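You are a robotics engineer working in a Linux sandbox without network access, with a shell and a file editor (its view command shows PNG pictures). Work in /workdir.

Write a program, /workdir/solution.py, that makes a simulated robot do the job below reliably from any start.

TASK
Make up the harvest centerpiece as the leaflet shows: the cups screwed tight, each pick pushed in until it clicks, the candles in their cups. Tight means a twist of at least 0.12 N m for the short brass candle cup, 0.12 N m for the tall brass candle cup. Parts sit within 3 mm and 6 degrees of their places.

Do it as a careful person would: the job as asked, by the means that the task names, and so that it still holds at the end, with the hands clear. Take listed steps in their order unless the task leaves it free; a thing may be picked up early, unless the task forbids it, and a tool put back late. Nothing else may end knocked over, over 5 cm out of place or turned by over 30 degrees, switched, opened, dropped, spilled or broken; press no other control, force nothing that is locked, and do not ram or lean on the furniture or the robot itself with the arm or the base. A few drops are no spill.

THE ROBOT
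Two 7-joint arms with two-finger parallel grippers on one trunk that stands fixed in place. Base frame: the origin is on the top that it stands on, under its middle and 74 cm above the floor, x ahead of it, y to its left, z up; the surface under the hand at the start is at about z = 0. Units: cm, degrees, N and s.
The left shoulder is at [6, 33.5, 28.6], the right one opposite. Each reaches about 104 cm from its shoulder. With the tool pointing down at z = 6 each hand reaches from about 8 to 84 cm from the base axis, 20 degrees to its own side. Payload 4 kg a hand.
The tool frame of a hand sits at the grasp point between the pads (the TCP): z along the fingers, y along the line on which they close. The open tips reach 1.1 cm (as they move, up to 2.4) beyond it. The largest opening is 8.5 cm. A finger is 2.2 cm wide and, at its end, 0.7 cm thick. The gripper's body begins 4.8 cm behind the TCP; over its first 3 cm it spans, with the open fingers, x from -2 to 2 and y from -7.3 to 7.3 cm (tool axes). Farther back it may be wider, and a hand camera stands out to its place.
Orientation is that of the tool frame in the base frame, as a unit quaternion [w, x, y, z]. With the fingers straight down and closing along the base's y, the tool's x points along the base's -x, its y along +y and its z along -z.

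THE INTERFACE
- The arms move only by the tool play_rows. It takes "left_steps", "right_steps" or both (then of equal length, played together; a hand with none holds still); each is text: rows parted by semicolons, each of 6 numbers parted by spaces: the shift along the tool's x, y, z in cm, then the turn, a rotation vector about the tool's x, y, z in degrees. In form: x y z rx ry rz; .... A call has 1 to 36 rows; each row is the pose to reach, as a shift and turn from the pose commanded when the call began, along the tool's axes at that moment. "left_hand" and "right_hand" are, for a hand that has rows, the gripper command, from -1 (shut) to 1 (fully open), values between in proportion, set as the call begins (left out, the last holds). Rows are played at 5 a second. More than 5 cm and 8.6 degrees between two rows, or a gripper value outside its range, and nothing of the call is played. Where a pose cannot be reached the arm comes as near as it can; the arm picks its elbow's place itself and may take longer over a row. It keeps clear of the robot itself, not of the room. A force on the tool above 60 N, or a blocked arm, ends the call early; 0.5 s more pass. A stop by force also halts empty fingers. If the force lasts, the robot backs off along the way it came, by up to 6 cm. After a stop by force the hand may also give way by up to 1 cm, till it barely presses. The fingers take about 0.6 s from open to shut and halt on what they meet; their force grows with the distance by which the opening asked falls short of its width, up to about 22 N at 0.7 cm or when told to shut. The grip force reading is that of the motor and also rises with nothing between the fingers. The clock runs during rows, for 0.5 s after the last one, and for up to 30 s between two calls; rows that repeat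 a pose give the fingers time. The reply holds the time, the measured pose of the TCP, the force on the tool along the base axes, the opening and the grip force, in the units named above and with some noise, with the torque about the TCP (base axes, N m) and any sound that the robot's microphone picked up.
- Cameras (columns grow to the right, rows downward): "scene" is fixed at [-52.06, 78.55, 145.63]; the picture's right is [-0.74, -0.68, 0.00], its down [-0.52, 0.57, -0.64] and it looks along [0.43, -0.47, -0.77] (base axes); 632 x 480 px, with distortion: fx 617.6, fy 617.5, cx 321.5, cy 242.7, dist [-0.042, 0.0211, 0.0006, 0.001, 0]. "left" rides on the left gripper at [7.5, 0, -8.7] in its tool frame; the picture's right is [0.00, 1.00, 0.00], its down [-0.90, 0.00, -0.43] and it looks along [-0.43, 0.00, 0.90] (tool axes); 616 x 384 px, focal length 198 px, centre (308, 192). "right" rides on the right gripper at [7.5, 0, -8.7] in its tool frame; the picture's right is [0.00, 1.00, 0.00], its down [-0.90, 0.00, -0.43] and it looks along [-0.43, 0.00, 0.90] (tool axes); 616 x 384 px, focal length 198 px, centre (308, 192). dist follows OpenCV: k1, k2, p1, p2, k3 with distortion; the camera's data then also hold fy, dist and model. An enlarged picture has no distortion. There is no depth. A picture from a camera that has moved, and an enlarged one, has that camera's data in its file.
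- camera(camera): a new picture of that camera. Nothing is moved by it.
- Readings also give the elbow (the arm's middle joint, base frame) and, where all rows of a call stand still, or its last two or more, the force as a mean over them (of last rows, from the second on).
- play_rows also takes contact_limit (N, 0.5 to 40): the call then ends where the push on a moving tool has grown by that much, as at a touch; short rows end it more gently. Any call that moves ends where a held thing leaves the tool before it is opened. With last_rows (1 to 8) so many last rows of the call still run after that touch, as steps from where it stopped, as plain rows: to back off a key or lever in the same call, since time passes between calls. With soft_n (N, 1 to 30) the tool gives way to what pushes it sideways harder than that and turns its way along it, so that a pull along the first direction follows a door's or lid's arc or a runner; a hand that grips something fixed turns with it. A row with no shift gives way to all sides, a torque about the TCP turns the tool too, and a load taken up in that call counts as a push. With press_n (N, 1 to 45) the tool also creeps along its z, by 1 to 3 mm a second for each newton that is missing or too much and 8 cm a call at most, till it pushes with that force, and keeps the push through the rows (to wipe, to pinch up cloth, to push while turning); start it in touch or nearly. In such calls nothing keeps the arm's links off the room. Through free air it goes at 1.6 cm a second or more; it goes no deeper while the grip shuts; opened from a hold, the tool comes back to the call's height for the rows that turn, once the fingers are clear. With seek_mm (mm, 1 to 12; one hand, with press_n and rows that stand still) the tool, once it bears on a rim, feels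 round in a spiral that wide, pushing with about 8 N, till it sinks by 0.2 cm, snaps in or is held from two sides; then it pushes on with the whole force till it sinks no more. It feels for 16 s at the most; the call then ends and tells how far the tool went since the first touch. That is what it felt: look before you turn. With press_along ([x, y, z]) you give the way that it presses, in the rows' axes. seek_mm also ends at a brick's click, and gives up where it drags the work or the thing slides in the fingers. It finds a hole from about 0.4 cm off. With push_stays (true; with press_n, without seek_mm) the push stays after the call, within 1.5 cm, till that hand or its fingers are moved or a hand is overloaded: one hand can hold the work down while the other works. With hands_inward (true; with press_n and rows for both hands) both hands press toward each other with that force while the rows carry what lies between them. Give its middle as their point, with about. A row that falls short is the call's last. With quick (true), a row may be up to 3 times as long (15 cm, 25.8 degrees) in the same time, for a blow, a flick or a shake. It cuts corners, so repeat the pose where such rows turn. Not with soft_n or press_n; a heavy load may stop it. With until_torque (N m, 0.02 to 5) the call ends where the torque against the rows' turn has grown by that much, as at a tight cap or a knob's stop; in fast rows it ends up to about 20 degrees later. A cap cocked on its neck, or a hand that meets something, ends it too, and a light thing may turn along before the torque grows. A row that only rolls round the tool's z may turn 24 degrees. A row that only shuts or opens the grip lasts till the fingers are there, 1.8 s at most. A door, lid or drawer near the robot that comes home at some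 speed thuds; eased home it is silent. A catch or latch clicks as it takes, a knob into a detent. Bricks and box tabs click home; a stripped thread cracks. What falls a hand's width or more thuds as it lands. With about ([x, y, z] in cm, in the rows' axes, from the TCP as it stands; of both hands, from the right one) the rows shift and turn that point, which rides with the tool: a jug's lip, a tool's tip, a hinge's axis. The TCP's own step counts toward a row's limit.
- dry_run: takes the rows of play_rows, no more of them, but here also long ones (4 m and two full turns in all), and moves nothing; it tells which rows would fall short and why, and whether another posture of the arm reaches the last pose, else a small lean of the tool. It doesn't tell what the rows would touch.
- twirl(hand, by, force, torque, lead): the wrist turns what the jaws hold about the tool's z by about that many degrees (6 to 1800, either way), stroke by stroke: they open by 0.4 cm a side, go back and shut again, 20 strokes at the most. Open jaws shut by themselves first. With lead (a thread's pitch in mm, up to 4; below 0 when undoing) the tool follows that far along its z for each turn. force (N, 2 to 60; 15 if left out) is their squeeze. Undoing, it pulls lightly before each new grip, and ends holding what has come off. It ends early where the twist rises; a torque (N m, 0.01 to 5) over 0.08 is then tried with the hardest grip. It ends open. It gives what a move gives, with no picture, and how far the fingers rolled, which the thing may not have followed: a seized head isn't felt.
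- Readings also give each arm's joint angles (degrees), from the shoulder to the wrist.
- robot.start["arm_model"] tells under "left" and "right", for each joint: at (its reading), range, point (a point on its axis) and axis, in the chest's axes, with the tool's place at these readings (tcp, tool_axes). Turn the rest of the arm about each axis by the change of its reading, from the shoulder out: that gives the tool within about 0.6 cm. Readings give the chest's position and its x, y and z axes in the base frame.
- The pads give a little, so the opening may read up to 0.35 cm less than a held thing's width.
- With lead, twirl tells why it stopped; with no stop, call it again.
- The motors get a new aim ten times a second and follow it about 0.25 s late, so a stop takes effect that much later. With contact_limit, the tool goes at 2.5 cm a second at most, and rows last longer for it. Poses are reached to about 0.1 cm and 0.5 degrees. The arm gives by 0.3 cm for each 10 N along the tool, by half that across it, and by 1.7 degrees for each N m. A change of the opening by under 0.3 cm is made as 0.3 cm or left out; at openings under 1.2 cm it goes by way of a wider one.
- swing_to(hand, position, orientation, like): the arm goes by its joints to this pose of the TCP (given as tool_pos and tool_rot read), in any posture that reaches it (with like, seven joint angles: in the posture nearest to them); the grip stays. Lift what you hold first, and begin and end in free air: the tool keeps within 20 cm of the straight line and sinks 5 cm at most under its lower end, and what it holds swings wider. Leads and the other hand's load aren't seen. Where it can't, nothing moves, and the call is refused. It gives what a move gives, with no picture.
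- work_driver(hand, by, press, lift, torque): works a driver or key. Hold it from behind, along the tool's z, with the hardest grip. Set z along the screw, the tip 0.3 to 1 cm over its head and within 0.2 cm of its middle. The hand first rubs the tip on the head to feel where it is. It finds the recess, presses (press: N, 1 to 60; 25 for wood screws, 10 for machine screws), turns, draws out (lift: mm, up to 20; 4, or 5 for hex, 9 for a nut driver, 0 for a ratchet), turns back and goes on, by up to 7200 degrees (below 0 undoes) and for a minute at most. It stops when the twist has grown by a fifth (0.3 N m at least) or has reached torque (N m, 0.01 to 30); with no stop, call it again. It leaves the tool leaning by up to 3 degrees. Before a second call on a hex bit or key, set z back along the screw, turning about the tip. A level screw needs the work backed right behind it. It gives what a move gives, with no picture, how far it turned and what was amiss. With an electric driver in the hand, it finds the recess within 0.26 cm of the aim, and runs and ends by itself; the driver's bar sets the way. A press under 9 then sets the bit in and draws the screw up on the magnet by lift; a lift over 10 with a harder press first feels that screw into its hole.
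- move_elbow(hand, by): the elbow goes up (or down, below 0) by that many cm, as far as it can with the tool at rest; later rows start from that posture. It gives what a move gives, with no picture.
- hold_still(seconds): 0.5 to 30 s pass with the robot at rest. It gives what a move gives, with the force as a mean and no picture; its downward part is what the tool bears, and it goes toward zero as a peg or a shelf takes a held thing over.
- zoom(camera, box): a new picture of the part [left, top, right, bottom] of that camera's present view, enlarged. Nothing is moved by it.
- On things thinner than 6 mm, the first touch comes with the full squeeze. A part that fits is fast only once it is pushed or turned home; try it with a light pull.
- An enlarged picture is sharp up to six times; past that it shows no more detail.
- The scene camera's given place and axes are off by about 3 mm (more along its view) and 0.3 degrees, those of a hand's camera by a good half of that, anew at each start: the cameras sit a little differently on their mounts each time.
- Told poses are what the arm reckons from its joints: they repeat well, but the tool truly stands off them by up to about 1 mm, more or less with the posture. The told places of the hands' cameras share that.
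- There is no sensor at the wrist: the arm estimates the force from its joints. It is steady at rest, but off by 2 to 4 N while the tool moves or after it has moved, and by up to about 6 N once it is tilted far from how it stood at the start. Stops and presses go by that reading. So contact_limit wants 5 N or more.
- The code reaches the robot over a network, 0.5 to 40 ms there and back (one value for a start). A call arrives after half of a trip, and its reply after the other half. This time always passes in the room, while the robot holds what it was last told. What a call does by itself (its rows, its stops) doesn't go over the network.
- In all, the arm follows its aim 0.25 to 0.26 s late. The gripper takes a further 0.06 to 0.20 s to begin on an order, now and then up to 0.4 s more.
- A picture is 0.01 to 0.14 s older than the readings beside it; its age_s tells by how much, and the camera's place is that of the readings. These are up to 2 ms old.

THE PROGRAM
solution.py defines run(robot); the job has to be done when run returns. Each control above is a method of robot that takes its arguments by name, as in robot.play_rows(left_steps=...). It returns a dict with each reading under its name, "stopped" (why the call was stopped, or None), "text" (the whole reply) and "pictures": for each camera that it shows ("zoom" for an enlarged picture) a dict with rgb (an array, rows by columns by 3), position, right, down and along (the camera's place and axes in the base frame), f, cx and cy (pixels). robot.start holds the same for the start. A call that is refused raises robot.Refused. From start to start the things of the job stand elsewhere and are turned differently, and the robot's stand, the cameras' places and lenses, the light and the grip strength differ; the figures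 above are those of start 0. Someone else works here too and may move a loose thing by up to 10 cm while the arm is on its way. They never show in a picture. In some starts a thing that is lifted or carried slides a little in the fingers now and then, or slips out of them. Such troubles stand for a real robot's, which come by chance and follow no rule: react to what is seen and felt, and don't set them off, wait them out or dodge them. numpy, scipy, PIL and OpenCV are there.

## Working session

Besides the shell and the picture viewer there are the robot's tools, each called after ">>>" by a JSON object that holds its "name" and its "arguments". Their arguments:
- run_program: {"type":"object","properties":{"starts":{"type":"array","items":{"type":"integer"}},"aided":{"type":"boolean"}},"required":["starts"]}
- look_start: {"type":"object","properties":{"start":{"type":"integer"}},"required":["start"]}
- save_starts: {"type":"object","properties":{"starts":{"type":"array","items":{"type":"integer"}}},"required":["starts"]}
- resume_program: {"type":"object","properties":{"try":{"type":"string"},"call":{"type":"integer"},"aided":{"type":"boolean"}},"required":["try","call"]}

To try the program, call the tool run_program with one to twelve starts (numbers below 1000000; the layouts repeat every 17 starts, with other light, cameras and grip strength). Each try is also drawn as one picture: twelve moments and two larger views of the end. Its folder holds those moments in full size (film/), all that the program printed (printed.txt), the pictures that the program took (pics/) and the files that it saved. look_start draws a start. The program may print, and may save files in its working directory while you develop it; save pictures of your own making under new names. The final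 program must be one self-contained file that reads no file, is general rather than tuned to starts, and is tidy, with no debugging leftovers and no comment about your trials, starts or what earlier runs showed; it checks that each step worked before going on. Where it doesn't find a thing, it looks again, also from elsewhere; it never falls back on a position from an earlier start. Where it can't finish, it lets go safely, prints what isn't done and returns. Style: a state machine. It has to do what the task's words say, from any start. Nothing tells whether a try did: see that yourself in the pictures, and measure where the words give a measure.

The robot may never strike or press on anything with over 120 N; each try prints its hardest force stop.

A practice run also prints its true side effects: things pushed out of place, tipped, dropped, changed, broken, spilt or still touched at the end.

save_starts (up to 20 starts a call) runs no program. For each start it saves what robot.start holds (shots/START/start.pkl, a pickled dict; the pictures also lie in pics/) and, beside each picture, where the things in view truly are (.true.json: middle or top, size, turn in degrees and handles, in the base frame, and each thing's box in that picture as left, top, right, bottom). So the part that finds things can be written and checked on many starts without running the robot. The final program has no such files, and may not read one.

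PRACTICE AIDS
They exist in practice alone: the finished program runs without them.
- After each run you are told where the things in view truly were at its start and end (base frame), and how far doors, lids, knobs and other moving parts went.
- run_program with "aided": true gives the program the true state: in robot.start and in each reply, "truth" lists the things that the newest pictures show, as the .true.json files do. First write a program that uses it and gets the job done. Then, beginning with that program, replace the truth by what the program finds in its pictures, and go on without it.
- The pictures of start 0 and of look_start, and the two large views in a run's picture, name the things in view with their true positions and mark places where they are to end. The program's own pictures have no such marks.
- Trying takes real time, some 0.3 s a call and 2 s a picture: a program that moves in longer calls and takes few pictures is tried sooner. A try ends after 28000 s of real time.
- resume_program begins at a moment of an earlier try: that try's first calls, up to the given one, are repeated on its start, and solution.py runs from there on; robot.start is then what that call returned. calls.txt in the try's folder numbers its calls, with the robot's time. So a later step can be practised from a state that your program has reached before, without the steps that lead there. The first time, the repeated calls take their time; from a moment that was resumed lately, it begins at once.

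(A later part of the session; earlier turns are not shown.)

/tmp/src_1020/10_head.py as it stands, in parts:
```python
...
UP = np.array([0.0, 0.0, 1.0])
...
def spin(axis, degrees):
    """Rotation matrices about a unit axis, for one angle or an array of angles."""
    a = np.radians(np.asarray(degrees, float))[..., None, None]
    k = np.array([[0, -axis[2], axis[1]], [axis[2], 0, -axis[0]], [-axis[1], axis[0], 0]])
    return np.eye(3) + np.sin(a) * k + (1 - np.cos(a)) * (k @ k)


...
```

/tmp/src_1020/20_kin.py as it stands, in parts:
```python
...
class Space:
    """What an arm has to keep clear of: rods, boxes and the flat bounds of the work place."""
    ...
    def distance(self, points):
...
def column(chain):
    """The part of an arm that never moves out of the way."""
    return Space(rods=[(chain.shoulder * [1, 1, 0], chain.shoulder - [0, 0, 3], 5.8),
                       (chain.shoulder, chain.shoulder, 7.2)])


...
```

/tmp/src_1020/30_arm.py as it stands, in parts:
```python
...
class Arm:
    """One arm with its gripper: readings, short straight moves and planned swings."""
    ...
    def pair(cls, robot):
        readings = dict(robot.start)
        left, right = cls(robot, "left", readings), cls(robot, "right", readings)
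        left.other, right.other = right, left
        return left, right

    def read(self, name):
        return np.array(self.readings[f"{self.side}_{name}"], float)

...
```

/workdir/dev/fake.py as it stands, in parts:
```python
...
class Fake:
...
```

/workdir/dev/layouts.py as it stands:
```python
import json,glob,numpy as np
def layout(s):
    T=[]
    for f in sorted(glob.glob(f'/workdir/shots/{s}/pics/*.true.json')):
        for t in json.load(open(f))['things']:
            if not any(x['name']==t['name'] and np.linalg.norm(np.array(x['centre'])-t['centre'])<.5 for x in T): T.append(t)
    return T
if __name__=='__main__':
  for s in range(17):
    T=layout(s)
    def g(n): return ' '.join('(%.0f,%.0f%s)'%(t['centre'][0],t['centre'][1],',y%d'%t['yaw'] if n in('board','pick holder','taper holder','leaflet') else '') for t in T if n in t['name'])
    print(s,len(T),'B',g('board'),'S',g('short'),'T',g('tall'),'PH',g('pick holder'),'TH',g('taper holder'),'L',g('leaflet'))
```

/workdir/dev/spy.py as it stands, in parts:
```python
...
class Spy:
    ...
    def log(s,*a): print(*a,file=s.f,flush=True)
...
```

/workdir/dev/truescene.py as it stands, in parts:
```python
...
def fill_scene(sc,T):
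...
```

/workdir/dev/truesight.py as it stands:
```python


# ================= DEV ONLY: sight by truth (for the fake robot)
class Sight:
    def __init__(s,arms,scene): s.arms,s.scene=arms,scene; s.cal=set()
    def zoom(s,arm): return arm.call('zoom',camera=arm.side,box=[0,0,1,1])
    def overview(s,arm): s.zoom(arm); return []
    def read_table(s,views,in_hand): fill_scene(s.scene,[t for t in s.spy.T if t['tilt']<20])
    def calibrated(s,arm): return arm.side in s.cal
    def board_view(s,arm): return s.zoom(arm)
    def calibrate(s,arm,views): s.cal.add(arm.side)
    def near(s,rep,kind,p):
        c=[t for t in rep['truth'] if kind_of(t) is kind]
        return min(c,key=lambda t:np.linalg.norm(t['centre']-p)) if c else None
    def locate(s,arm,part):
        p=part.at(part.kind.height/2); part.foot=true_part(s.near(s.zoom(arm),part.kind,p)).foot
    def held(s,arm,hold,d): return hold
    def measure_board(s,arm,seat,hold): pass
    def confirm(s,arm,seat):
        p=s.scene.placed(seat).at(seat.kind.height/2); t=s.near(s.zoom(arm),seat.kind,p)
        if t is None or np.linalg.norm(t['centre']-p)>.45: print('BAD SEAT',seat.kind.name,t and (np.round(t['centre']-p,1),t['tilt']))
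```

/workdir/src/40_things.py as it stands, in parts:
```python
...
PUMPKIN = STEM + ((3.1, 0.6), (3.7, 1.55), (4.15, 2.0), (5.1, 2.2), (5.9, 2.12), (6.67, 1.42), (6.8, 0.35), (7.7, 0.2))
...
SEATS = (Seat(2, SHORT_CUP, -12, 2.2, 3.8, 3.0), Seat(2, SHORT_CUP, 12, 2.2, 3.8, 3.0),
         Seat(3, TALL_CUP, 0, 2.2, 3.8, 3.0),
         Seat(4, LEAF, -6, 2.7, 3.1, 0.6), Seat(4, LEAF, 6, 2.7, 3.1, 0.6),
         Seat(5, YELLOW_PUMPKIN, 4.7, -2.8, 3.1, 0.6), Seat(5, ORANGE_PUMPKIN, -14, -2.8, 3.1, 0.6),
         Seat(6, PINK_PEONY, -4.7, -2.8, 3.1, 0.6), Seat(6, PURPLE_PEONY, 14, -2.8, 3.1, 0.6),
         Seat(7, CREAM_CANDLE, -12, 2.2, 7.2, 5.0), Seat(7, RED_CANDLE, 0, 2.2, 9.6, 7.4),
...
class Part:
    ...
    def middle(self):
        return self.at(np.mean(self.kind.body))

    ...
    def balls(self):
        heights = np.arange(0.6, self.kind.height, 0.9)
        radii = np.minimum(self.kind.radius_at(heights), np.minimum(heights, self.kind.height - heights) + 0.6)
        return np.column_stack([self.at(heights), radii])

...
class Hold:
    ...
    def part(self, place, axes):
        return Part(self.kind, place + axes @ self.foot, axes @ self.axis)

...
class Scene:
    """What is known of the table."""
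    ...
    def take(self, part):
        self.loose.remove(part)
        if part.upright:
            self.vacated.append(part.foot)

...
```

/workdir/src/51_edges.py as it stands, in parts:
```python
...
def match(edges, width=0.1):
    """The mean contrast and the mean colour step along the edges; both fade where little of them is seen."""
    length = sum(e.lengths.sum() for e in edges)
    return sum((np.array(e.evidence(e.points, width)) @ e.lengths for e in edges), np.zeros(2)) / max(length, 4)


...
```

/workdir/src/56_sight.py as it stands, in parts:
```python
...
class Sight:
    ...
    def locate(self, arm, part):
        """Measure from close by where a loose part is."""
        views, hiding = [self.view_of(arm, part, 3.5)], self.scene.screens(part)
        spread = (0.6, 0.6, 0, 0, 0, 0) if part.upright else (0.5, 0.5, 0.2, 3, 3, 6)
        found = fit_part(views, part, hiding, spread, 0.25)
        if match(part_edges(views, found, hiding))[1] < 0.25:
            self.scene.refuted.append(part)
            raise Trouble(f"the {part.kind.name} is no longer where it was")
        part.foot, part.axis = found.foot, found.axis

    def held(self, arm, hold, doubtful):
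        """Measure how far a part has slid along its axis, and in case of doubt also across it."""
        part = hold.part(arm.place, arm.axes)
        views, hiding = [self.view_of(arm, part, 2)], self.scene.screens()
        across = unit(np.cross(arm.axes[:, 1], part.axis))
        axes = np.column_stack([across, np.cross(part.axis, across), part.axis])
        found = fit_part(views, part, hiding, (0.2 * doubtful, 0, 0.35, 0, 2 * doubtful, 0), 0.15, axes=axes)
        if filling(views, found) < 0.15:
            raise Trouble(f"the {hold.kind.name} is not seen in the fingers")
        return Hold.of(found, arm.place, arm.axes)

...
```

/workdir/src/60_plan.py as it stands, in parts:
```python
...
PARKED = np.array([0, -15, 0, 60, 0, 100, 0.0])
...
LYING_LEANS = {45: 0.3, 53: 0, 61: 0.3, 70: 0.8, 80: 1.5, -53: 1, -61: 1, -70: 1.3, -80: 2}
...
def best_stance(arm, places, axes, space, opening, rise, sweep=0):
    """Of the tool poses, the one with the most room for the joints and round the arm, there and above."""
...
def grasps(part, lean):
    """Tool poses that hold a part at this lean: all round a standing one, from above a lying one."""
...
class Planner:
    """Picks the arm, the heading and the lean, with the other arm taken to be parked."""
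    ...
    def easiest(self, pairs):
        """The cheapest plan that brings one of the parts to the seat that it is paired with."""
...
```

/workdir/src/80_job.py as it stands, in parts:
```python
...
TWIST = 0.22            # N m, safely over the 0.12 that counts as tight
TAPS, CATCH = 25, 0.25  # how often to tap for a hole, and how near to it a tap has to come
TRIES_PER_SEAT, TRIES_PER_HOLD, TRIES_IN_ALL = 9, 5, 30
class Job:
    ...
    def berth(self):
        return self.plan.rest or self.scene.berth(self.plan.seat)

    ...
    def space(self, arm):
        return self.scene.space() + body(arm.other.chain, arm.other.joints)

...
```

```bash
cd /workdir; sed -i 's/if filling(views, found) < 0.15:/if filling(views, found) < 0.3:/' src/56_sight.py; sed -i 's/TAPS, CATCH = 25, 0.25 /TAPS, CATCH = 25, 0.22 /' src/80_job.py; cat > dev/margins.py <<'EOF'
import sys,re,glob,numpy as np
from collections import defaultdict
D=defaultdict(list); E=defaultdict(list)
for f in sorted(sum([glob.glob(f'/workdir/runs/{p}/log.txt') for p in sys.argv[1:]],[])):
    for l in open(f):
        m=re.match(r'VIS (locate|confirm) (\w+ \w+) \((\[.*?\]).*\[\[([-\d.]+), ([-\d.]+)\]\]',l)
        if m and 'FAILED' not in l: D[m[1],m[2]].append((float(m[4]),float(m[5]))); E[m[1],m[2]].append(np.linalg.norm(eval(m[3])[:2]))
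        m=re.match(r'VIS measure_board (\d+) (\[.*?\]).*\[\[([-\d.]+), ([-\d.]+)\]\]',l)
        if m: D['board',int(m[1])].append((float(m[3]),float(m[4]))); E['board',int(m[1])].append(np.linalg.norm(eval(m[2])[:2]))
for k in sorted(D): v=np.array(D[k]); print(*k,len(v),'min',v.min(0),'med',np.median(v,0).round(2),'err',np.round(np.percentile(E[k],[50,100]),2))
EOF
python3 dev/margins.py '018*' '019*' '020*'
```

```text
board 0 17 min [0.48 0.45] med [0.54 0.56] err [0.1  0.24]
board 1 18 min [0.53 0.42] med [0.62 0.57] err [0.08 0.38]
board 2 18 min [0.5  0.41] med [0.55 0.48] err [0.09 0.18]
board 3 17 min [0.41 0.35] med [0.48 0.38] err [0.07 0.18]
board 4 17 min [0.51 0.4 ] med [0.53 0.44] err [0.07 0.13]
board 5 16 min [0.46 0.36] med [0.48 0.42] err [0.09 0.14]
board 6 21 min [0.45 0.34] med [0.5  0.43] err [0.11 0.27]
board 7 20 min [0.46 0.35] med [0.5  0.39] err [0.09 0.17]
board 8 18 min [0.45 0.3 ] med [0.54 0.37] err [0.09 0.19]
board 9 15 min [0.45 0.11] med [0.51 0.24] err [0.09 0.17]
board 10 17 min [0.4  0.04] med [0.47 0.23] err [0.07 0.21]
board 11 16 min [0.43 0.07] med [0.5 0.2] err [0.08 0.22]
confirm cream candle 31 min [0.42 0.52] med [0.49 0.62] err [0.08 0.94]
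confirm leaf pick 33 min [0.54 0.35] med [0.67 0.5 ] err [0.06 0.15]
confirm orange pumpkin 17 min [0.5  0.43] med [0.59 0.5 ] err [0.09 0.19]
confirm pink peony 16 min [0.55 0.4 ] med [0.59 0.48] err [0.1  0.16]
confirm purple peony 17 min [0.57 0.51] med [0.69 0.58] err [0.06 0.13]
confirm red candle 16 min [0.45 0.51] med [0.58 0.56] err [0.08 0.26]
confirm short cup 34 min [0.46 0.4 ] med [0.5  0.51] err [0.1  0.22]
confirm tall cup 17 min [0.4  0.36] med [0.46 0.44] err [0.09 0.15]
confirm yellow pumpkin 17 min [0.48 0.49] med [0.53 0.58] err [0.06 0.23]
locate cream candle 41 min [0.26 0.35] med [0.39 0.58] err [0.12 0.24]
locate leaf pick 37 min [0.53 0.43] med [0.69 0.54] err [0.07 0.2 ]
locate orange pumpkin 20 min [0.52 0.47] med [0.61 0.52] err [0.11 0.19]
locate pink peony 21 min [0.63 0.48] med [0.68 0.58] err [0.09 0.19]
locate purple peony 17 min [0.63 0.56] med [0.69 0.67] err [0.09 0.2 ]
locate red candle 19 min [0.52 0.62] med [0.56 0.7 ] err [0.1  0.19]
locate short cup 66 min [0.45 0.47] med [0.52 0.53] err [0.07 0.23]
locate tall cup 42 min [0.49 0.46] med [0.54 0.55] err [0.07 0.22]
locate yellow pumpkin 18 min [0.43 0.41] med [0.57 0.54] err [0.09 0.48]
```

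```bash
cd /workdir; export OMP_NUM_THREADS=1; grep -h "locate FAILED" runs/0[12]*/log.txt; sed -i 's/found, hiding))\[1\] < 0.25:/found, hiding))[1] < 0.2:/' src/56_sight.py; cat > dev/mc.py <<'EOF'
"""mc.py moved|lying seed count"""
import sys; args=sys.argv[1:]; sys.argv=sys.argv[:1]; __name__='x'
exec(open('/workdir/dev/fake.py').read())
rng=np.random.default_rng(int(args[1])); t0=time.time(); res=Counter()
def case():
    n=rng.integers(17); rb=Fake(n); arms=Arm.pair(rb); sc=Scene(); fill_scene(sc,rb.T)
    for a in arms: a.readings[a.side+'_joint angles']=PARKED
    pl=Planner(arms,sc); k=rng.integers(3 if args[0]=='moved' else 12)
    for s in SEATS[:k]:
        sc.take([p for p in sc.loose if p.kind is s.kind][0]); sc.seated.append(s)
    seat=SEATS[k]; part=[p for p in sc.loose if p.kind is seat.kind][-1]; sc.take(part); kind=part.kind
    sp=sc.space(); sp=Space(sp.rods,sp.boxes)+column(arms[0].chain)+column(arms[1].chain); a,b=part.foot,sc.berth(seat).foot
    while True:
        if args[0]=='moved': p=Part(kind,part.foot+spin(UP,rng.uniform(0,360))@[rng.uniform(5,10),0,0]); gap=1.0
        else:
            c=(a+rng.random()*(b-a)+rng.normal(size=3)*7)*[1,1,0]; tilt=66 if kind.outline is PUMPKIN and rng.random()<.5 else 90
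            ax=spin(UP,rng.uniform(0,360))@spin([0,1,0],tilt)@UP; p=Part(kind,c-ax*kind.height/2,ax); p.foot=p.foot-UP*(p.balls()@[0,0,1,-1]).min(); gap=0
        B=p.balls()
        if (sp.distance(B[:,:3])-B[:,3]).min()>gap and p.middle[0]>-4 and p.middle[1]>(-62 if n in(0,10) else -43): break
    sc.loose.append(p); return n,pl,sc,p,seat,(sp.distance(B[:,:3])-B[:,3]).min()
for i in range(int(args[2])):
    n,pl,sc,p,seat,gap=case(); plan=pl.easiest([(p,s) for s in SEATS if s.kind is seat.kind and s not in sc.seated]); ok=np.isfinite(plan.cost); res[p.kind.family,bool(ok)]+=1
    if not ok: print(n,p.kind.name,p.middle.round().tolist(),'ax',p.axis.round(1).tolist() if not p.upright else '','gap %.1f'%gap,flush=True)
print(dict(res),'t %.0f'%(time.time()-t0))
EOF
(timeout 560 python3 dev/mc.py moved 1 70 > /tmp/m1.txt 2>&1 &); timeout 560 python3 dev/mc.py lying 2 70 > /tmp/m2.txt 2>&1; sleep 20; cat /tmp/m1.txt; echo; cat /tmp/m2.txt
```

```text
VIS locate FAILED the short cup is no longer where it was [[0.28, 0.0]]
VIS locate FAILED the cream candle is no longer where it was [[0.14, 0.0]]
VIS locate FAILED the short cup is no longer where it was [[0.16, -0.0]]

14 leaf pick [32.0, 39.0, 2.0] ax [0.9, -0.5, 0.0] gap 0.3
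3 yellow pumpkin [17.0, 30.0, 2.0] ax [-0.7, -0.7, 0.0] gap 0.8
1 yellow pumpkin [17.0, 31.0, 2.0] ax [0.7, 0.7, 0.0] gap 1.3
5 red candle [8.0, 16.0, 1.0] ax [-0.1, 1.0, 0.0] gap 2.8
9 yellow pumpkin [30.0, 29.0, 2.0] ax [-0.6, -0.7, 0.4] gap 0.3
2 tall cup [11.0, 22.0, 1.0] ax [0.5, 0.8, 0.0] gap 1.7
2 yellow pumpkin [19.0, 43.0, 2.0] ax [-0.6, 0.7, 0.4] gap 0.8
15 pink peony [28.0, 40.0, 2.0] ax [-0.4, -0.9, 0.0] gap 1.2
9 leaf pick [15.0, 38.0, 2.0] ax [-1.0, 0.2, 0.0] gap 1.4
14 cream candle [21.0, -13.0, 1.0] ax [1.0, 0.3, 0.0] gap 0.2
1 pink peony [19.0, 65.0, 2.0] ax [-0.7, -0.7, 0.0] gap 5.0
7 orange pumpkin [14.0, 46.0, 2.0] ax [-0.6, 0.7, 0.4] gap 1.8
3 short cup [14.0, -11.0, 1.0] ax [0.6, 0.8, 0.0] gap 0.3
16 cream candle [34.0, 21.0, 1.0] ax [0.2, -1.0, 0.0] gap 2.0
1 purple peony [14.0, 17.0, 2.0] ax [-0.7, -0.7, 0.0] gap 0.7
9 tall cup [8.0, -7.0, 1.0] ax [-1.0, -0.3, 0.0] gap 3.2
12 purple peony [13.0, 28.0, 2.0] ax [0.6, 0.8, 0.0] gap 0.9
8 orange pumpkin [31.0, 37.0, 2.0] ax [-0.9, 0.4, 0.0] gap 2.9
8 short cup [6.0, -7.0, 1.0] ax [-0.8, 0.6, 0.0] gap 1.6
14 pink peony [20.0, 42.0, 2.0] ax [-0.8, -0.5, 0.0] gap 1.2
10 short cup [16.0, -21.0, 1.0] ax [-0.7, -0.8, 0.0] gap 1.0
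12 leaf pick [40.0, 43.0, 2.0] ax [0.5, 0.9, 0.0] gap 0.7
7 purple peony [9.0, 9.0, 2.0] ax [-0.2, -1.0, 0.0] gap 4.0
6 yellow pumpkin [9.0, 47.0, 2.0] ax [0.9, -0.4, 0.0] gap 2.2
3 leaf pick [25.0, 18.0, 2.0] ax [0.2, -1.0, 0.0] gap 0.7
7 cream candle [19.0, -0.0, 1.0] ax [-0.9, -0.5, 0.0] gap 0.2
1 orange pumpkin [21.0, 42.0, 2.0] ax [-0.8, -0.6, 0.0] gap 0.3
9 yellow pumpkin [14.0, 14.0, 2.0] ax [0.4, -0.8, 0.4] gap 1.5
2 cream candle [9.0, 9.0, 1.0] ax [0.2, -1.0, 0.0] gap 3.6
13 short cup [11.0, 15.0, 1.0] ax [0.9, 0.5, 0.0] gap 1.4
7 red candle [14.0, 26.0, 1.0] ax [-0.1, -1.0, 0.0] gap 1.7
15 leaf pick [24.0, 40.0, 2.0] ax [0.9, 0.4, 0.0] gap 1.2
5 orange pumpkin [27.0, 43.0, 2.0] ax [0.6, -0.7, 0.4] gap 0.3
9 purple peony [19.0, 39.0, 2.0] ax [-0.9, 0.5, 0.0] gap 0.2
10 short cup [24.0, -34.0, 1.0] ax [-1.0, -0.2, 0.0] gap 3.6
10 cream candle [38.0, -33.0, 1.0] ax [-0.3, -1.0, 0.0] gap 2.1
16 yellow pumpkin [31.0, 38.0, 2.0] ax [1.0, 0.1, 0.0] gap 1.3
2 red candle [13.0, 21.0, 1.0] ax [0.3, 1.0, 0.0] gap 0.6
0 short cup [23.0, -27.0, 1.0] ax [1.0, -0.1, 0.0] gap 1.9
11 cream candle [13.0, -5.0, 1.0] ax [-0.6, 0.8, 0.0] gap 3.1
2 short cup [6.0, -6.0, 1.0] ax [0.6, 0.8, 0.0] gap 1.4
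{('pick', False): 23, ('pick', True): 10, ('candle', True): 11, ('candle', False): 9, ('cup', False): 9, ('cup', True): 8} t 58
```

```bash
cd /workdir; export OMP_NUM_THREADS=1; cat /tmp/m1.txt; pkill -f mc.py; python3 - <<'EOF'
s=open('/workdir/dev/mc.py').read()
s=s.replace("    while True:\n","    for attempt in range(999):\n        if attempt==998: return case()\n")
s=s.replace("    if not ok: print(","""    if not ok and args[0]=='lying':
        def can(op,hs,leans):
            for arm in pl.arms:
                for lean in leans:
                    places,axes=grasps(p,lean); places=places+np.outer(hs,p.axis); axes=np.repeat(axes,len(hs),0)
                    if np.isfinite(best_stance(arm,places,axes,pl.space(arm,p),p.kind.width+op,5).cost): return True
            return False
        hs=[0,-2,-4,-6,-8,1.5] if p.kind.family=='candle' else [0]
        tag='take' if can(2,[0],LYING_LEANS) else 'vert' if can(2,hs,list(LYING_LEANS)+[90,-90,100,-100,115,-115]) else 'narrow' if can(1,hs,list(LYING_LEANS)+[90,-90,100,-100,115,-115]) else 'none'
        res[p.kind.family,tag]+=1
    elif not ok: print(""")
open('/workdir/dev/mc.py','w').write(s)
EOF
(timeout 400 python3 dev/mc.py moved 1 120 > /tmp/m1.txt 2>&1 &); timeout 400 python3 dev/mc.py lying 2 150 ; sleep 30; cat /tmp/m1.txt
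```

```text
{('cup', True): 70} t 84
{('pick', False): 49, ('pick', 'none'): 32, ('pick', 'narrow'): 4, ('pick', True): 31, ('candle', True): 27, ('candle', False): 11, ('candle', 'vert'): 8, ('cup', False): 19, ('cup', 'none'): 11, ('cup', True): 13, ('pick', 'take'): 3, ('pick', 'vert'): 10, ('cup', 'vert'): 7, ('candle', 'narrow'): 2, ('cup', 'take'): 1, ('candle', 'none'): 1} t 168
13 short cup [8.0, 2.0, 2.0] ax  gap 1.9
{('cup', True): 119, ('cup', False): 1} t 125
```

```bash
cd /workdir; ls src dev runs | head -100; wc -l src/*.py
```

```text
dev:
a.png
b.png
build.sh
data.py
e1.py
e2.py
e3.py
e4.py
e5.py
e6.py
e7.py
e8.py
evalfit.py
evalheld.py
evalheld2.py
evallying.py
evalsurvey.py
expl.py
fake.py
held.png
kin.py
layouts.py
leaf.py
lg.sh
lib0.py
locate.png
m0.png
m12.png
m6.png
margins.py
mc.py
meddle.py
mont.py
offline.py
pics.py
reach.py
refine.py
replay.py
slides.py
spy.py
sub.py
taps.py
truescene.py
truesight.py
truthworld.py
u.py
vis.py
vs.sh
x1.py

runs:
002_start0
003_start1
004_start0
005_start0
006_start0
007_start0
008_start0
009_start0
010_start0
011_start0
012_start0
012_start17
013_start0
014_start1
014_start10
014_start11
014_start13
014_start2
014_start5
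015_start1
015_start10
015_start13
015_start5
016_start20
016_start21
016_start23
016_start24
016_start25
016_start26
017_start21
018_start0
018_start21
018_start25
018_start26
019_start27
019_start28
019_start29
019_start32
020_start35
020_start36
020_start37
020_start39
020_start40
020_start41
020_start47
020_start48
020_start50

   58 src/10_head.py
  164 src/20_kin.py
  186 src/30_arm.py
  260 src/40_things.py
  154 src/50_view.py
  103 src/51_edges.py
  109 src/52_fixtures.py
   99 src/54_survey.py
   95 src/56_sight.py
  190 src/60_plan.py
  380 src/80_job.py
 1798 total
```

```bash
cd /workdir; cat src/10_head.py src/20_kin.py src/30_arm.py
```

```text
"""Assemble the harvest centerpiece: screw on the cups, click in the picks, set in the candles.

Units are cm, degrees, N and s.  Places are in the robot's base frame unless a name says otherwise.
"""
from collections import Counter
from contextlib import suppress
from dataclasses import dataclass, field
from enum import Enum, auto

import cv2
import numpy as np
from scipy import ndimage
from scipy.optimize import least_squares
from scipy.spatial.transform import Rotation

UP = np.array([0.0, 0.0, 1.0])
TOOL_DOWN = np.diag([-1.0, 1.0, -1.0])


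def unit(v):
    v = np.asarray(v, float)
    return v / np.linalg.norm(v, axis=-1, keepdims=True)


def spin(axis, degrees):
    """Rotation matrices about a unit axis, for one angle or an array of angles."""
    a = np.radians(np.asarray(degrees, float))[..., None, None]
    k = np.array([[0, -axis[2], axis[1]], [axis[2], 0, -axis[0]], [-axis[1], axis[0], 0]])
    return np.eye(3) + np.sin(a) * k + (1 - np.cos(a)) * (k @ k)


def attitude(heading, lean=0.0):
    """Tool axes with the camera facing along `heading` and the fingers leaning that way by `lean`."""
    return spin(UP, heading) @ spin([0, -1, 0], lean) @ TOOL_DOWN


def angle_between(a, b):
    return float(np.degrees(np.arccos(np.clip(unit(a) @ unit(b), -1, 1))))


def upright_frame(axis):
    """The smallest rotation that takes UP to the axis."""
    hinge = np.cross(UP, axis)
    return spin(unit(hinge) if np.linalg.norm(hinge) > 1e-9 else [1, 0, 0], angle_between(UP, axis))


def plane(xs, ys, z=0.0):
    """A level grid of points, indexed by x and then y."""
    x, y = np.meshgrid(xs, ys, indexing="ij")
    return np.stack([x, y, np.full_like(x, z, dtype=float)], axis=-1)


class Trouble(Exception):
    """A step did not work; the state machine decides what to do about it."""


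class Refusal(Trouble):
    """The robot refused a call and did not move."""


# ---------------------------------------------------------------- kinematics and clearance

class Chain:
    """Kinematics of one arm, for many postures at once."""

    def __init__(self, model, chest):
        self.readings = np.array(model["at"], float)
        self.limits = np.array(model["range"], float)
        self.points = np.array(model["point"], float) + chest
        self.axes = unit(model["axis"])
        self.tcp = np.array(model["tcp"], float) + chest
        self.tool = Rotation.from_matrix(np.array(model["tool_axes"], float).T).as_matrix()
        self.shoulder = np.array([*self.points[0, :2], self.points[1, 2]])
        self.upper = np.linalg.norm(self.points[3] - self.points[1])
        self.fore = np.linalg.norm(self.points[5] - self.points[3])
        self.hand = np.linalg.norm(self.tcp - self.points[5])
        self.sense = np.sign(self.axes[0, 2])

    def forward(self, q):
        """TCP places, tool axes, joint places and joint axes."""
        q = np.atleast_2d(q)
        turn, shift = np.tile(np.eye(3), (len(q), 1, 1)), np.zeros((len(q), 3))
        points, axes = np.empty((len(q), 7, 3)), np.empty((len(q), 7, 3))
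        for i in range(7):
            points[:, i] = turn @ self.points[i] + shift
            axes[:, i] = turn @ self.axes[i]
            turn = turn @ spin(self.axes[i], q[:, i] - self.readings[i])
            shift = points[:, i] - turn @ self.points[i]
        return turn @ self.tcp + shift, turn @ self.tool, points, axes

    def inverse(self, place, axes):
        """Elbow-up postures for the poses, and by how many degrees each stays inside its limits."""
        place, axes = np.reshape(place, (-1, 3)), np.reshape(axes, (-1, 3, 3))
        wrist = place - self.hand * axes[:, :, 2] - self.shoulder
        span = np.linalg.norm(wrist, axis=1)
        a, b = self.upper, self.fore
        bend = np.degrees(np.arccos(np.clip((span ** 2 - a * a - b * b) / (2 * a * b), -1, 0.999)))
        rise = np.degrees(np.arccos(np.clip((span ** 2 + a * a - b * b) / (2 * a * span), -1, 1)))
        bearing = np.degrees(np.arctan2(wrist[:, 1], wrist[:, 0]))
        pitch = np.degrees(np.arccos(wrist[:, 2] / span)) - rise
        forearm = spin(UP, bearing) @ spin([0, 1, 0], pitch + bend)
        rest = forearm.transpose(0, 2, 1) @ axes @ spin(UP, 180)
        q = np.stack([self.sense * bearing, pitch, 0 * span, bend,
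                      -self.sense * np.degrees(np.arctan2(rest[:, 1, 2], rest[:, 0, 2])),
                      np.degrees(np.arccos(np.clip(rest[:, 2, 2], -1, 1))),
                      -self.sense * np.degrees(np.arctan2(rest[:, 2, 1], -rest[:, 2, 0]))], axis=1)
        free = [0, 1, 3, 4, 5, 6]
        for _ in range(5):
            tcp, tool, points, hinges = self.forward(q)
            twist = Rotation.from_matrix(axes @ tool.transpose(0, 2, 1)).as_rotvec()
            error = np.concatenate([(place - tcp) / 30, twist], axis=1)
            jac = np.concatenate([np.cross(hinges, tcp[:, None] - points) / 30, hinges], axis=2)[:, free]
            step = np.linalg.solve(jac @ jac.transpose(0, 2, 1) + 1e-5 * np.eye(6), jac @ error[..., None])
            q[:, free] += np.degrees(np.clip(step[..., 0], -0.2, 0.2))
        q = (q + 180) % 360 - 180
        room = np.minimum(q - self.limits[:, 0], self.limits[:, 1] - q).min(axis=1)
        room = np.minimum(room, np.minimum(q[:, 3] - 8, q[:, 5] - 8))
        return q, np.where(np.linalg.norm(error, axis=1) < 2e-3, room, -99.0)

    def spheres(self, q, opening=8.5, load=()):
        """Balls that cover the hand, its load, the forearm and the upper arm: centres and radii."""
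        tcp, tool, points, _ = self.forward(q)
        balls = np.array(hand_balls(opening) + list(load))
        along = np.linspace(0, 1, 8)[None, :, None]
        centres = [tcp[:, None] + np.einsum("nij,sj->nsi", tool, balls[:, :3]),
                   points[:, 5:6] + along * (points[:, 3:4] - points[:, 5:6]),
                   points[:, 3:4] + along[:, 1:] * (points[:, 1:2] - points[:, 3:4])]
        radii = [balls[:, 3], [5.3, 4.3, 4.3, 4.3, 4.4, 4.6, 5.2, 6.3], [5.6, 5, 5, 5, 5, 5.6, 6.2]]
        return np.concatenate(centres, axis=1), np.concatenate(radii)


def finger_reach(opening):
    """How far the finger tips stand beyond the TCP."""
    return 2.45 - 1.35 * (opening / 8.5) ** 2.5


def hand_balls(opening):
    """The gripper, its camera and the wrist as balls (x, y, z, radius) in the tool frame."""
    tip, half = finger_reach(opening), opening / 2
    balls = [(0, 0, z, 4.0) for z in (-12.5, -16, -20, -24, -27)]
    balls += [(0, 0, -6.9, 2.1), (-4.6, 0, -9, 1.7), (-4.6, 0, -11, 1.7), (8, 0, -9.7, 2), (5.3, 0, -11.5, 1)]
    balls += [(5.5, y, -14.8, 2.1) for y in (-3, 0, 3)]
    for s in (-1, 1):
        balls += [(x, s * (half + 0.6), tip - back, 0.7) for x in (-0.5, 0.5) for back in (0.6, 1.7, 2.9)]
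        balls += [(x, s * (half + 0.8), tip - 4.5, 1.0) for x in (-1, 1)]
        balls += [(0, s * (half + 2.0), tip - 5.2, 1.4), (0, s * (half / 2 + 4.1), tip / 2 - 6.4, 1.5),
                  (0, s * 5.8, -7.9, 1.6), (0, s * 2.4, -7, 2.1)]
    return balls


class Space:
    """What an arm has to keep clear of: rods, boxes and the flat bounds of the work place."""

    def __init__(self, rods=(), boxes=(), bounds=()):
        self.rods, self.boxes, self.bounds = list(rods), list(boxes), list(bounds)

    def __add__(self, other):
        return Space(self.rods + other.rods, self.boxes + other.boxes, self.bounds + other.bounds)

    def distance(self, points):
        nearest = np.full(points.shape[:-1], 99.0)
        for a, b, radius in self.rods:
            nearest = np.minimum(nearest, rod_distance(points, np.asarray(a), np.asarray(b)) - radius)
        for centre, axes, half in self.boxes:
            out = np.abs((points - centre) @ axes) - half
            gap = np.linalg.norm(np.maximum(out, 0), axis=-1) + np.minimum(out.max(axis=-1), 0)
            nearest = np.minimum(nearest, gap)
        for normal, offset in self.bounds:
            nearest = np.minimum(nearest, points @ np.asarray(normal, float) - offset)
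        return nearest

    def crossed(self, origin, points):
        """Which of the straight lines from the origin to the points pass through a rod or a box."""
        ways = points - origin
        hit = np.zeros(len(points), bool)
        for a, b, radius in self.rods:
            for centre in np.linspace(a, b, int(np.linalg.norm(np.subtract(b, a)) / radius * 1.5) + 2):
                hit |= rod_distance(centre, origin, points) < radius
        for centre, axes, half in self.boxes:
            start, local = (origin - centre) @ axes, ways @ axes + 1e-9
            low, high = (-half - start) / local, (half - start) / local
            enter, leave = np.minimum(low, high).max(axis=1), np.maximum(low, high).min(axis=1)
            hit |= (enter < leave) & (enter < 0.995) & (leave > 0)
        return hit


def rod_distance(points, a, b):
    way, rel = b - a, points - a
    share = np.clip((rel * way).sum(axis=-1) / ((way * way).sum(axis=-1) + 1e-9), 0, 1)
    return np.linalg.norm(rel - share[..., None] * way, axis=-1)


# The robot's own parts are drawn 1 cm too large, since it keeps that far from itself.
POST = Space(rods=[((-0.5, 0, 10), (-16.4, 0, 73), 2.8), ((-16.4, 0, 73), (-13, 0, 97), 8.0),
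                   ((0, 0, -1), (0, 0, 0), 5.6), ((0, 0, 0), (0, 0, 7), 4.4)],
             boxes=[(np.array([-1.8, 0, 9.1]), np.eye(3), np.array([10.2, 3.2, 2.1]))])


def column(chain):
    """The part of an arm that never moves out of the way."""
    return Space(rods=[(chain.shoulder * [1, 1, 0], chain.shoulder - [0, 0, 3], 5.8),
                       (chain.shoulder, chain.shoulder, 7.2)])


def body(chain, q):
    """A resting arm as an obstacle."""
    tcp, tool, points, _ = (a[0] for a in chain.forward(q))
    return column(chain) + Space(rods=[
        (points[1], points[3], 6.4), (points[3], points[3], 7.4), (points[3], points[5], 5.8),
        (points[5], tcp - 6 * tool[:, 2], 6.0), (tcp + tool @ [0, -4, -3], tcp + tool @ [0, 4, -3], 5.5),
        (tcp + tool @ [6, 0, -11], tcp + tool @ [5, 0, -14], 6.0)])


def clearances(chain, q, space, opening=8.5, load=()):
    """For each posture, the gap of each ball to the space and to the arm's own column and upper arm."""
    centres, radii = chain.spheres(q, opening, load)
    gaps = space.distance(centres)
    outer = centres[:, :-14]
    own = np.minimum(column(chain).distance(outer), rod_distance(outer, centres[:, -8:-7], centres[:, -1:]) - 6.0)
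    gaps[:, :-14] = np.minimum(gaps[:, :-14], own)
    return gaps - radii


# ---------------------------------------------------------------- moving an arm

CLIMB = 7


class Router:
    """Finds a way for an arm's joints round all obstacles, by growing a tree from each end."""
    MARGIN = 2.5
    WEIGHTS = np.array([2, 2, 1, 2, 1, 1, 0.5])
    dice = np.random.default_rng(0)

    def __init__(self, arm, goal, space):
        self.arm, self.space, self.ends = arm, space, np.array([arm.joints, goal])
        self.end_gaps = arm.gaps(self.ends, space) - 0.15

    def clear(self, starts, stops):
        """Which straight legs keep their distance; near the ends they may be as close as the ends are."""
        starts, stops = np.broadcast_arrays(np.atleast_2d(starts), np.atleast_2d(stops))
        ok = np.ones(len(starts), bool)
        for spacing in (12, 1.0):
            if ok.any():
                count = int(np.abs((stops - starts)[ok] * self.WEIGHTS / 2).max() / spacing) + 3
                q = np.linspace(starts[ok], stops[ok], count, axis=1)
                away = np.abs(q[:, :, None] - self.ends)[..., :6].max(axis=-1)
                need = np.minimum((self.end_gaps + 0.06 * away).min(axis=-1), self.MARGIN)
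                ok[ok] = (self.arm.gaps(q.reshape(-1, 7), self.space).reshape(need.shape) >= need).all(axis=1)
        return ok

    def nearest(self, nodes, postures):
        return np.argmin(np.linalg.norm((postures[:, None] - nodes) * self.WEIGHTS, axis=2), axis=1)

    def grow(self, tree, spread):
        """Add branches of random lengths to a tree, a list of paths from its root, and return them."""
        tips, limits = np.array([path[-1] for path in tree]), self.arm.chain.limits
        aims = self.ends[0] + self.dice.random((48, 1)) * (self.ends[1] - self.ends[0])
        aims += spread * self.dice.normal(size=(48, 7)) * [1, 0.8, 0, 1, 0.5, 1, 1.5]
        aims = np.clip(aims, limits[:, 0] + 7, limits[:, 1] - 3)
        stems = self.nearest(tips, aims)
        way = aims - tips[stems]
        aims = tips[stems] + way * np.minimum(1, self.dice.uniform(3, 25, (48, 1)) / np.abs(way).max(axis=1)[:, None])
        branches = [tree[k] + [aim] for k, aim, ok in zip(stems, aims, self.clear(tips[stems], aims)) if ok]
        tree += branches
        return branches

    def shortened(self, path):
        stops, k = [], 0
        while k < len(path) - 1:
            k += 1 + max(np.flatnonzero(self.clear(path[k], path[k + 1:])), default=0)
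            stops.append(path[k])
        return stops

    def find(self):
        """The postures to pass, the goal last; each leg is a straight line of the joints."""
        if self.clear(*self.ends)[0]:
            return [self.ends[1]]
        trees = [[[self.ends[0]]], [[self.ends[1]]]]
        for turn in range(70):
            branches, other = self.grow(trees[turn % 2], 12 + turn / 2), trees[1 - turn % 2]
            if branches:
                tips, far = np.array([path[-1] for path in branches]), np.array([path[-1] for path in other])
                mates = self.nearest(far, tips)
                paths = [np.array(path + other[k][::-1])[::-1 if turn % 2 else 1]
                         for path, k, ok in zip(branches, mates, self.clear(tips, far[mates])) if ok]
                if paths:
                    return self.shortened(min(paths, key=lambda p: np.abs(np.diff(p, axis=0) * self.WEIGHTS).sum()))
        raise Trouble(f"no clear way for the {self.arm.side} arm")


class Arm:
    """One arm with its gripper: readings, short straight moves and planned swings."""

    def __init__(self, robot, side, readings):
        self.robot, self.side, self.readings = robot, side, readings
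        self.chain = Chain(robot.start["arm_model"][side], np.array(robot.start["chest position"], float))
        self.other, self.load, self.clicked = None, (), False

    @classmethod
    def pair(cls, robot):
        readings = dict(robot.start)
        left, right = cls(robot, "left", readings), cls(robot, "right", readings)
        left.other, right.other = right, left
        return left, right

    def read(self, name):
        return np.array(self.readings[f"{self.side}_{name}"], float)

    @property
    def place(self):
        return self.read("tool_pos")

    @property
    def axes(self):
        return Rotation.from_quat(np.roll(self.read("tool_rot"), -1)).as_matrix()

    @property
    def joints(self):
        return self.read("joint angles")

    @property
    def opening(self):
        return float(self.read("width"))

    def call(self, control, **arguments):
        try:
            reply = getattr(self.robot, control)(**arguments)
        except self.robot.Refused as refusal:
            raise Refusal(f"{control} of the {self.side} arm was refused: {refusal}") from None
        self.readings.update({k: v for k, v in reply.items() if k.startswith(("left_", "right_"))})
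        self.clicked |= any(line.startswith("heard") and ("snap" in line or "click" in line)
                            for line in reply["text"].splitlines())
        return reply

    def rows(self, place, axes, step, rest):
        """The straight way to a pose as rows for play_rows, with `rest` rows that stand still."""
        shift = self.axes.T @ (place - self.place)
        turn = Rotation.from_matrix(self.axes.T @ axes).as_rotvec(degrees=True)
        count = int(np.clip(np.ceil(max(np.linalg.norm(shift) / step, np.linalg.norm(turn) / 5)), 1, 36 - rest))
        shares = list(np.arange(1, count + 1) / count) + [1.0] * rest
        return "; ".join(" ".join(f"{v:.3f}" for v in s * np.r_[shift, turn]) for s in shares)

    def move(self, place=None, axes=None, step=2.0, rest=1, opening=None, **options):
        place = self.place if place is None else np.asarray(place, float)
        axes = self.axes if axes is None else axes
        options[f"{self.side}_steps"] = self.rows(place, axes, step, rest)
        if opening is not None:
            options[f"{self.side}_hand"] = float(np.clip(opening / 4.26 - 1, -1, 1))
        return self.call("play_rows", **options)

    def go(self, place, axes=None, within=0.3, step=2.0, **options):
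        """Move through free air and make sure that the pose was reached."""
        axes = self.axes if axes is None else axes
        for _ in range(3):
            reply = self.move(place, axes, step, **options)
            if reply["stopped"]:
                raise Trouble(reply["stopped"])
            if np.linalg.norm(self.place - place) <= within:
                return
        if np.linalg.norm(self.place - place) > 0.3:
            raise Trouble(f"the {self.side} arm falls short of {np.round(place, 1)}")

    def fingers(self, opening):
        return self.move(opening=opening, rest=4)

    def gaps(self, q, space):
        return clearances(self.chain, q, space, self.opening, self.load).min(axis=1)

    def headroom(self, place, axes, space):
        """How far the tool can go straight up from a pose near the table, at most CLIMB."""
        heights = np.arange(CLIMB + 1 if place[2] < 25 else 1)
        q, room = self.chain.inverse(place + np.outer(heights, UP), np.tile(axes, (len(heights), 1, 1)))
        gaps = self.gaps(q, space)
        return np.cumprod(((room > 1.5) & (gaps > min(gaps[0] - 0.1, 1.5)))[1:]).sum()

    def swing(self, goal, space):
        """Rise clear of the table, then go to a posture by the joints, round everything in the space."""
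        climb = self.headroom(self.place, self.axes, space)
        if climb:
            self.go(self.place + climb * UP, within=0.5)
        for stop in Router(self, np.asarray(goal, float), space).find():
            self.leg(stop)

    def reach(self, place, axes, space):
        """Go to a pose near the table, the last of the way straight down."""
        above = place + self.headroom(place, axes, space) * UP
        self.swing(self.chain.inverse(above, axes)[0][0], space)
        self.go(place, axes, step=1.5, contact_limit=15)

    def leg(self, goal):
        """A straight line of the joints, in halves where the robot won't take it at one stroke."""
        start, reply = self.joints, None
        length = np.abs(goal - start).max()
        if length < 0.5:
            return
        way, tools = self.chain.forward(np.linspace(start, goal, 20))[:2]
        if rod_distance(way, way[0], way[-1]).max() < 10 and way[[0, -1], 2].min() - way[:, 2].min() < 3:
            with suppress(Refusal):
                reply = self.call("swing_to", hand=self.side, position=way[-1].tolist(), like=goal.tolist(),
                                  orientation=np.roll(Rotation.from_matrix(tools[-1]).as_quat(), 1).tolist())
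        if reply is None and length < 6:
            reply = self.move(way[-1], tools[-1], step=1)
        if reply is None:
            self.leg((start + goal) / 2)
            self.leg(goal)
        elif reply["stopped"]:
            raise Trouble(reply["stopped"])
```

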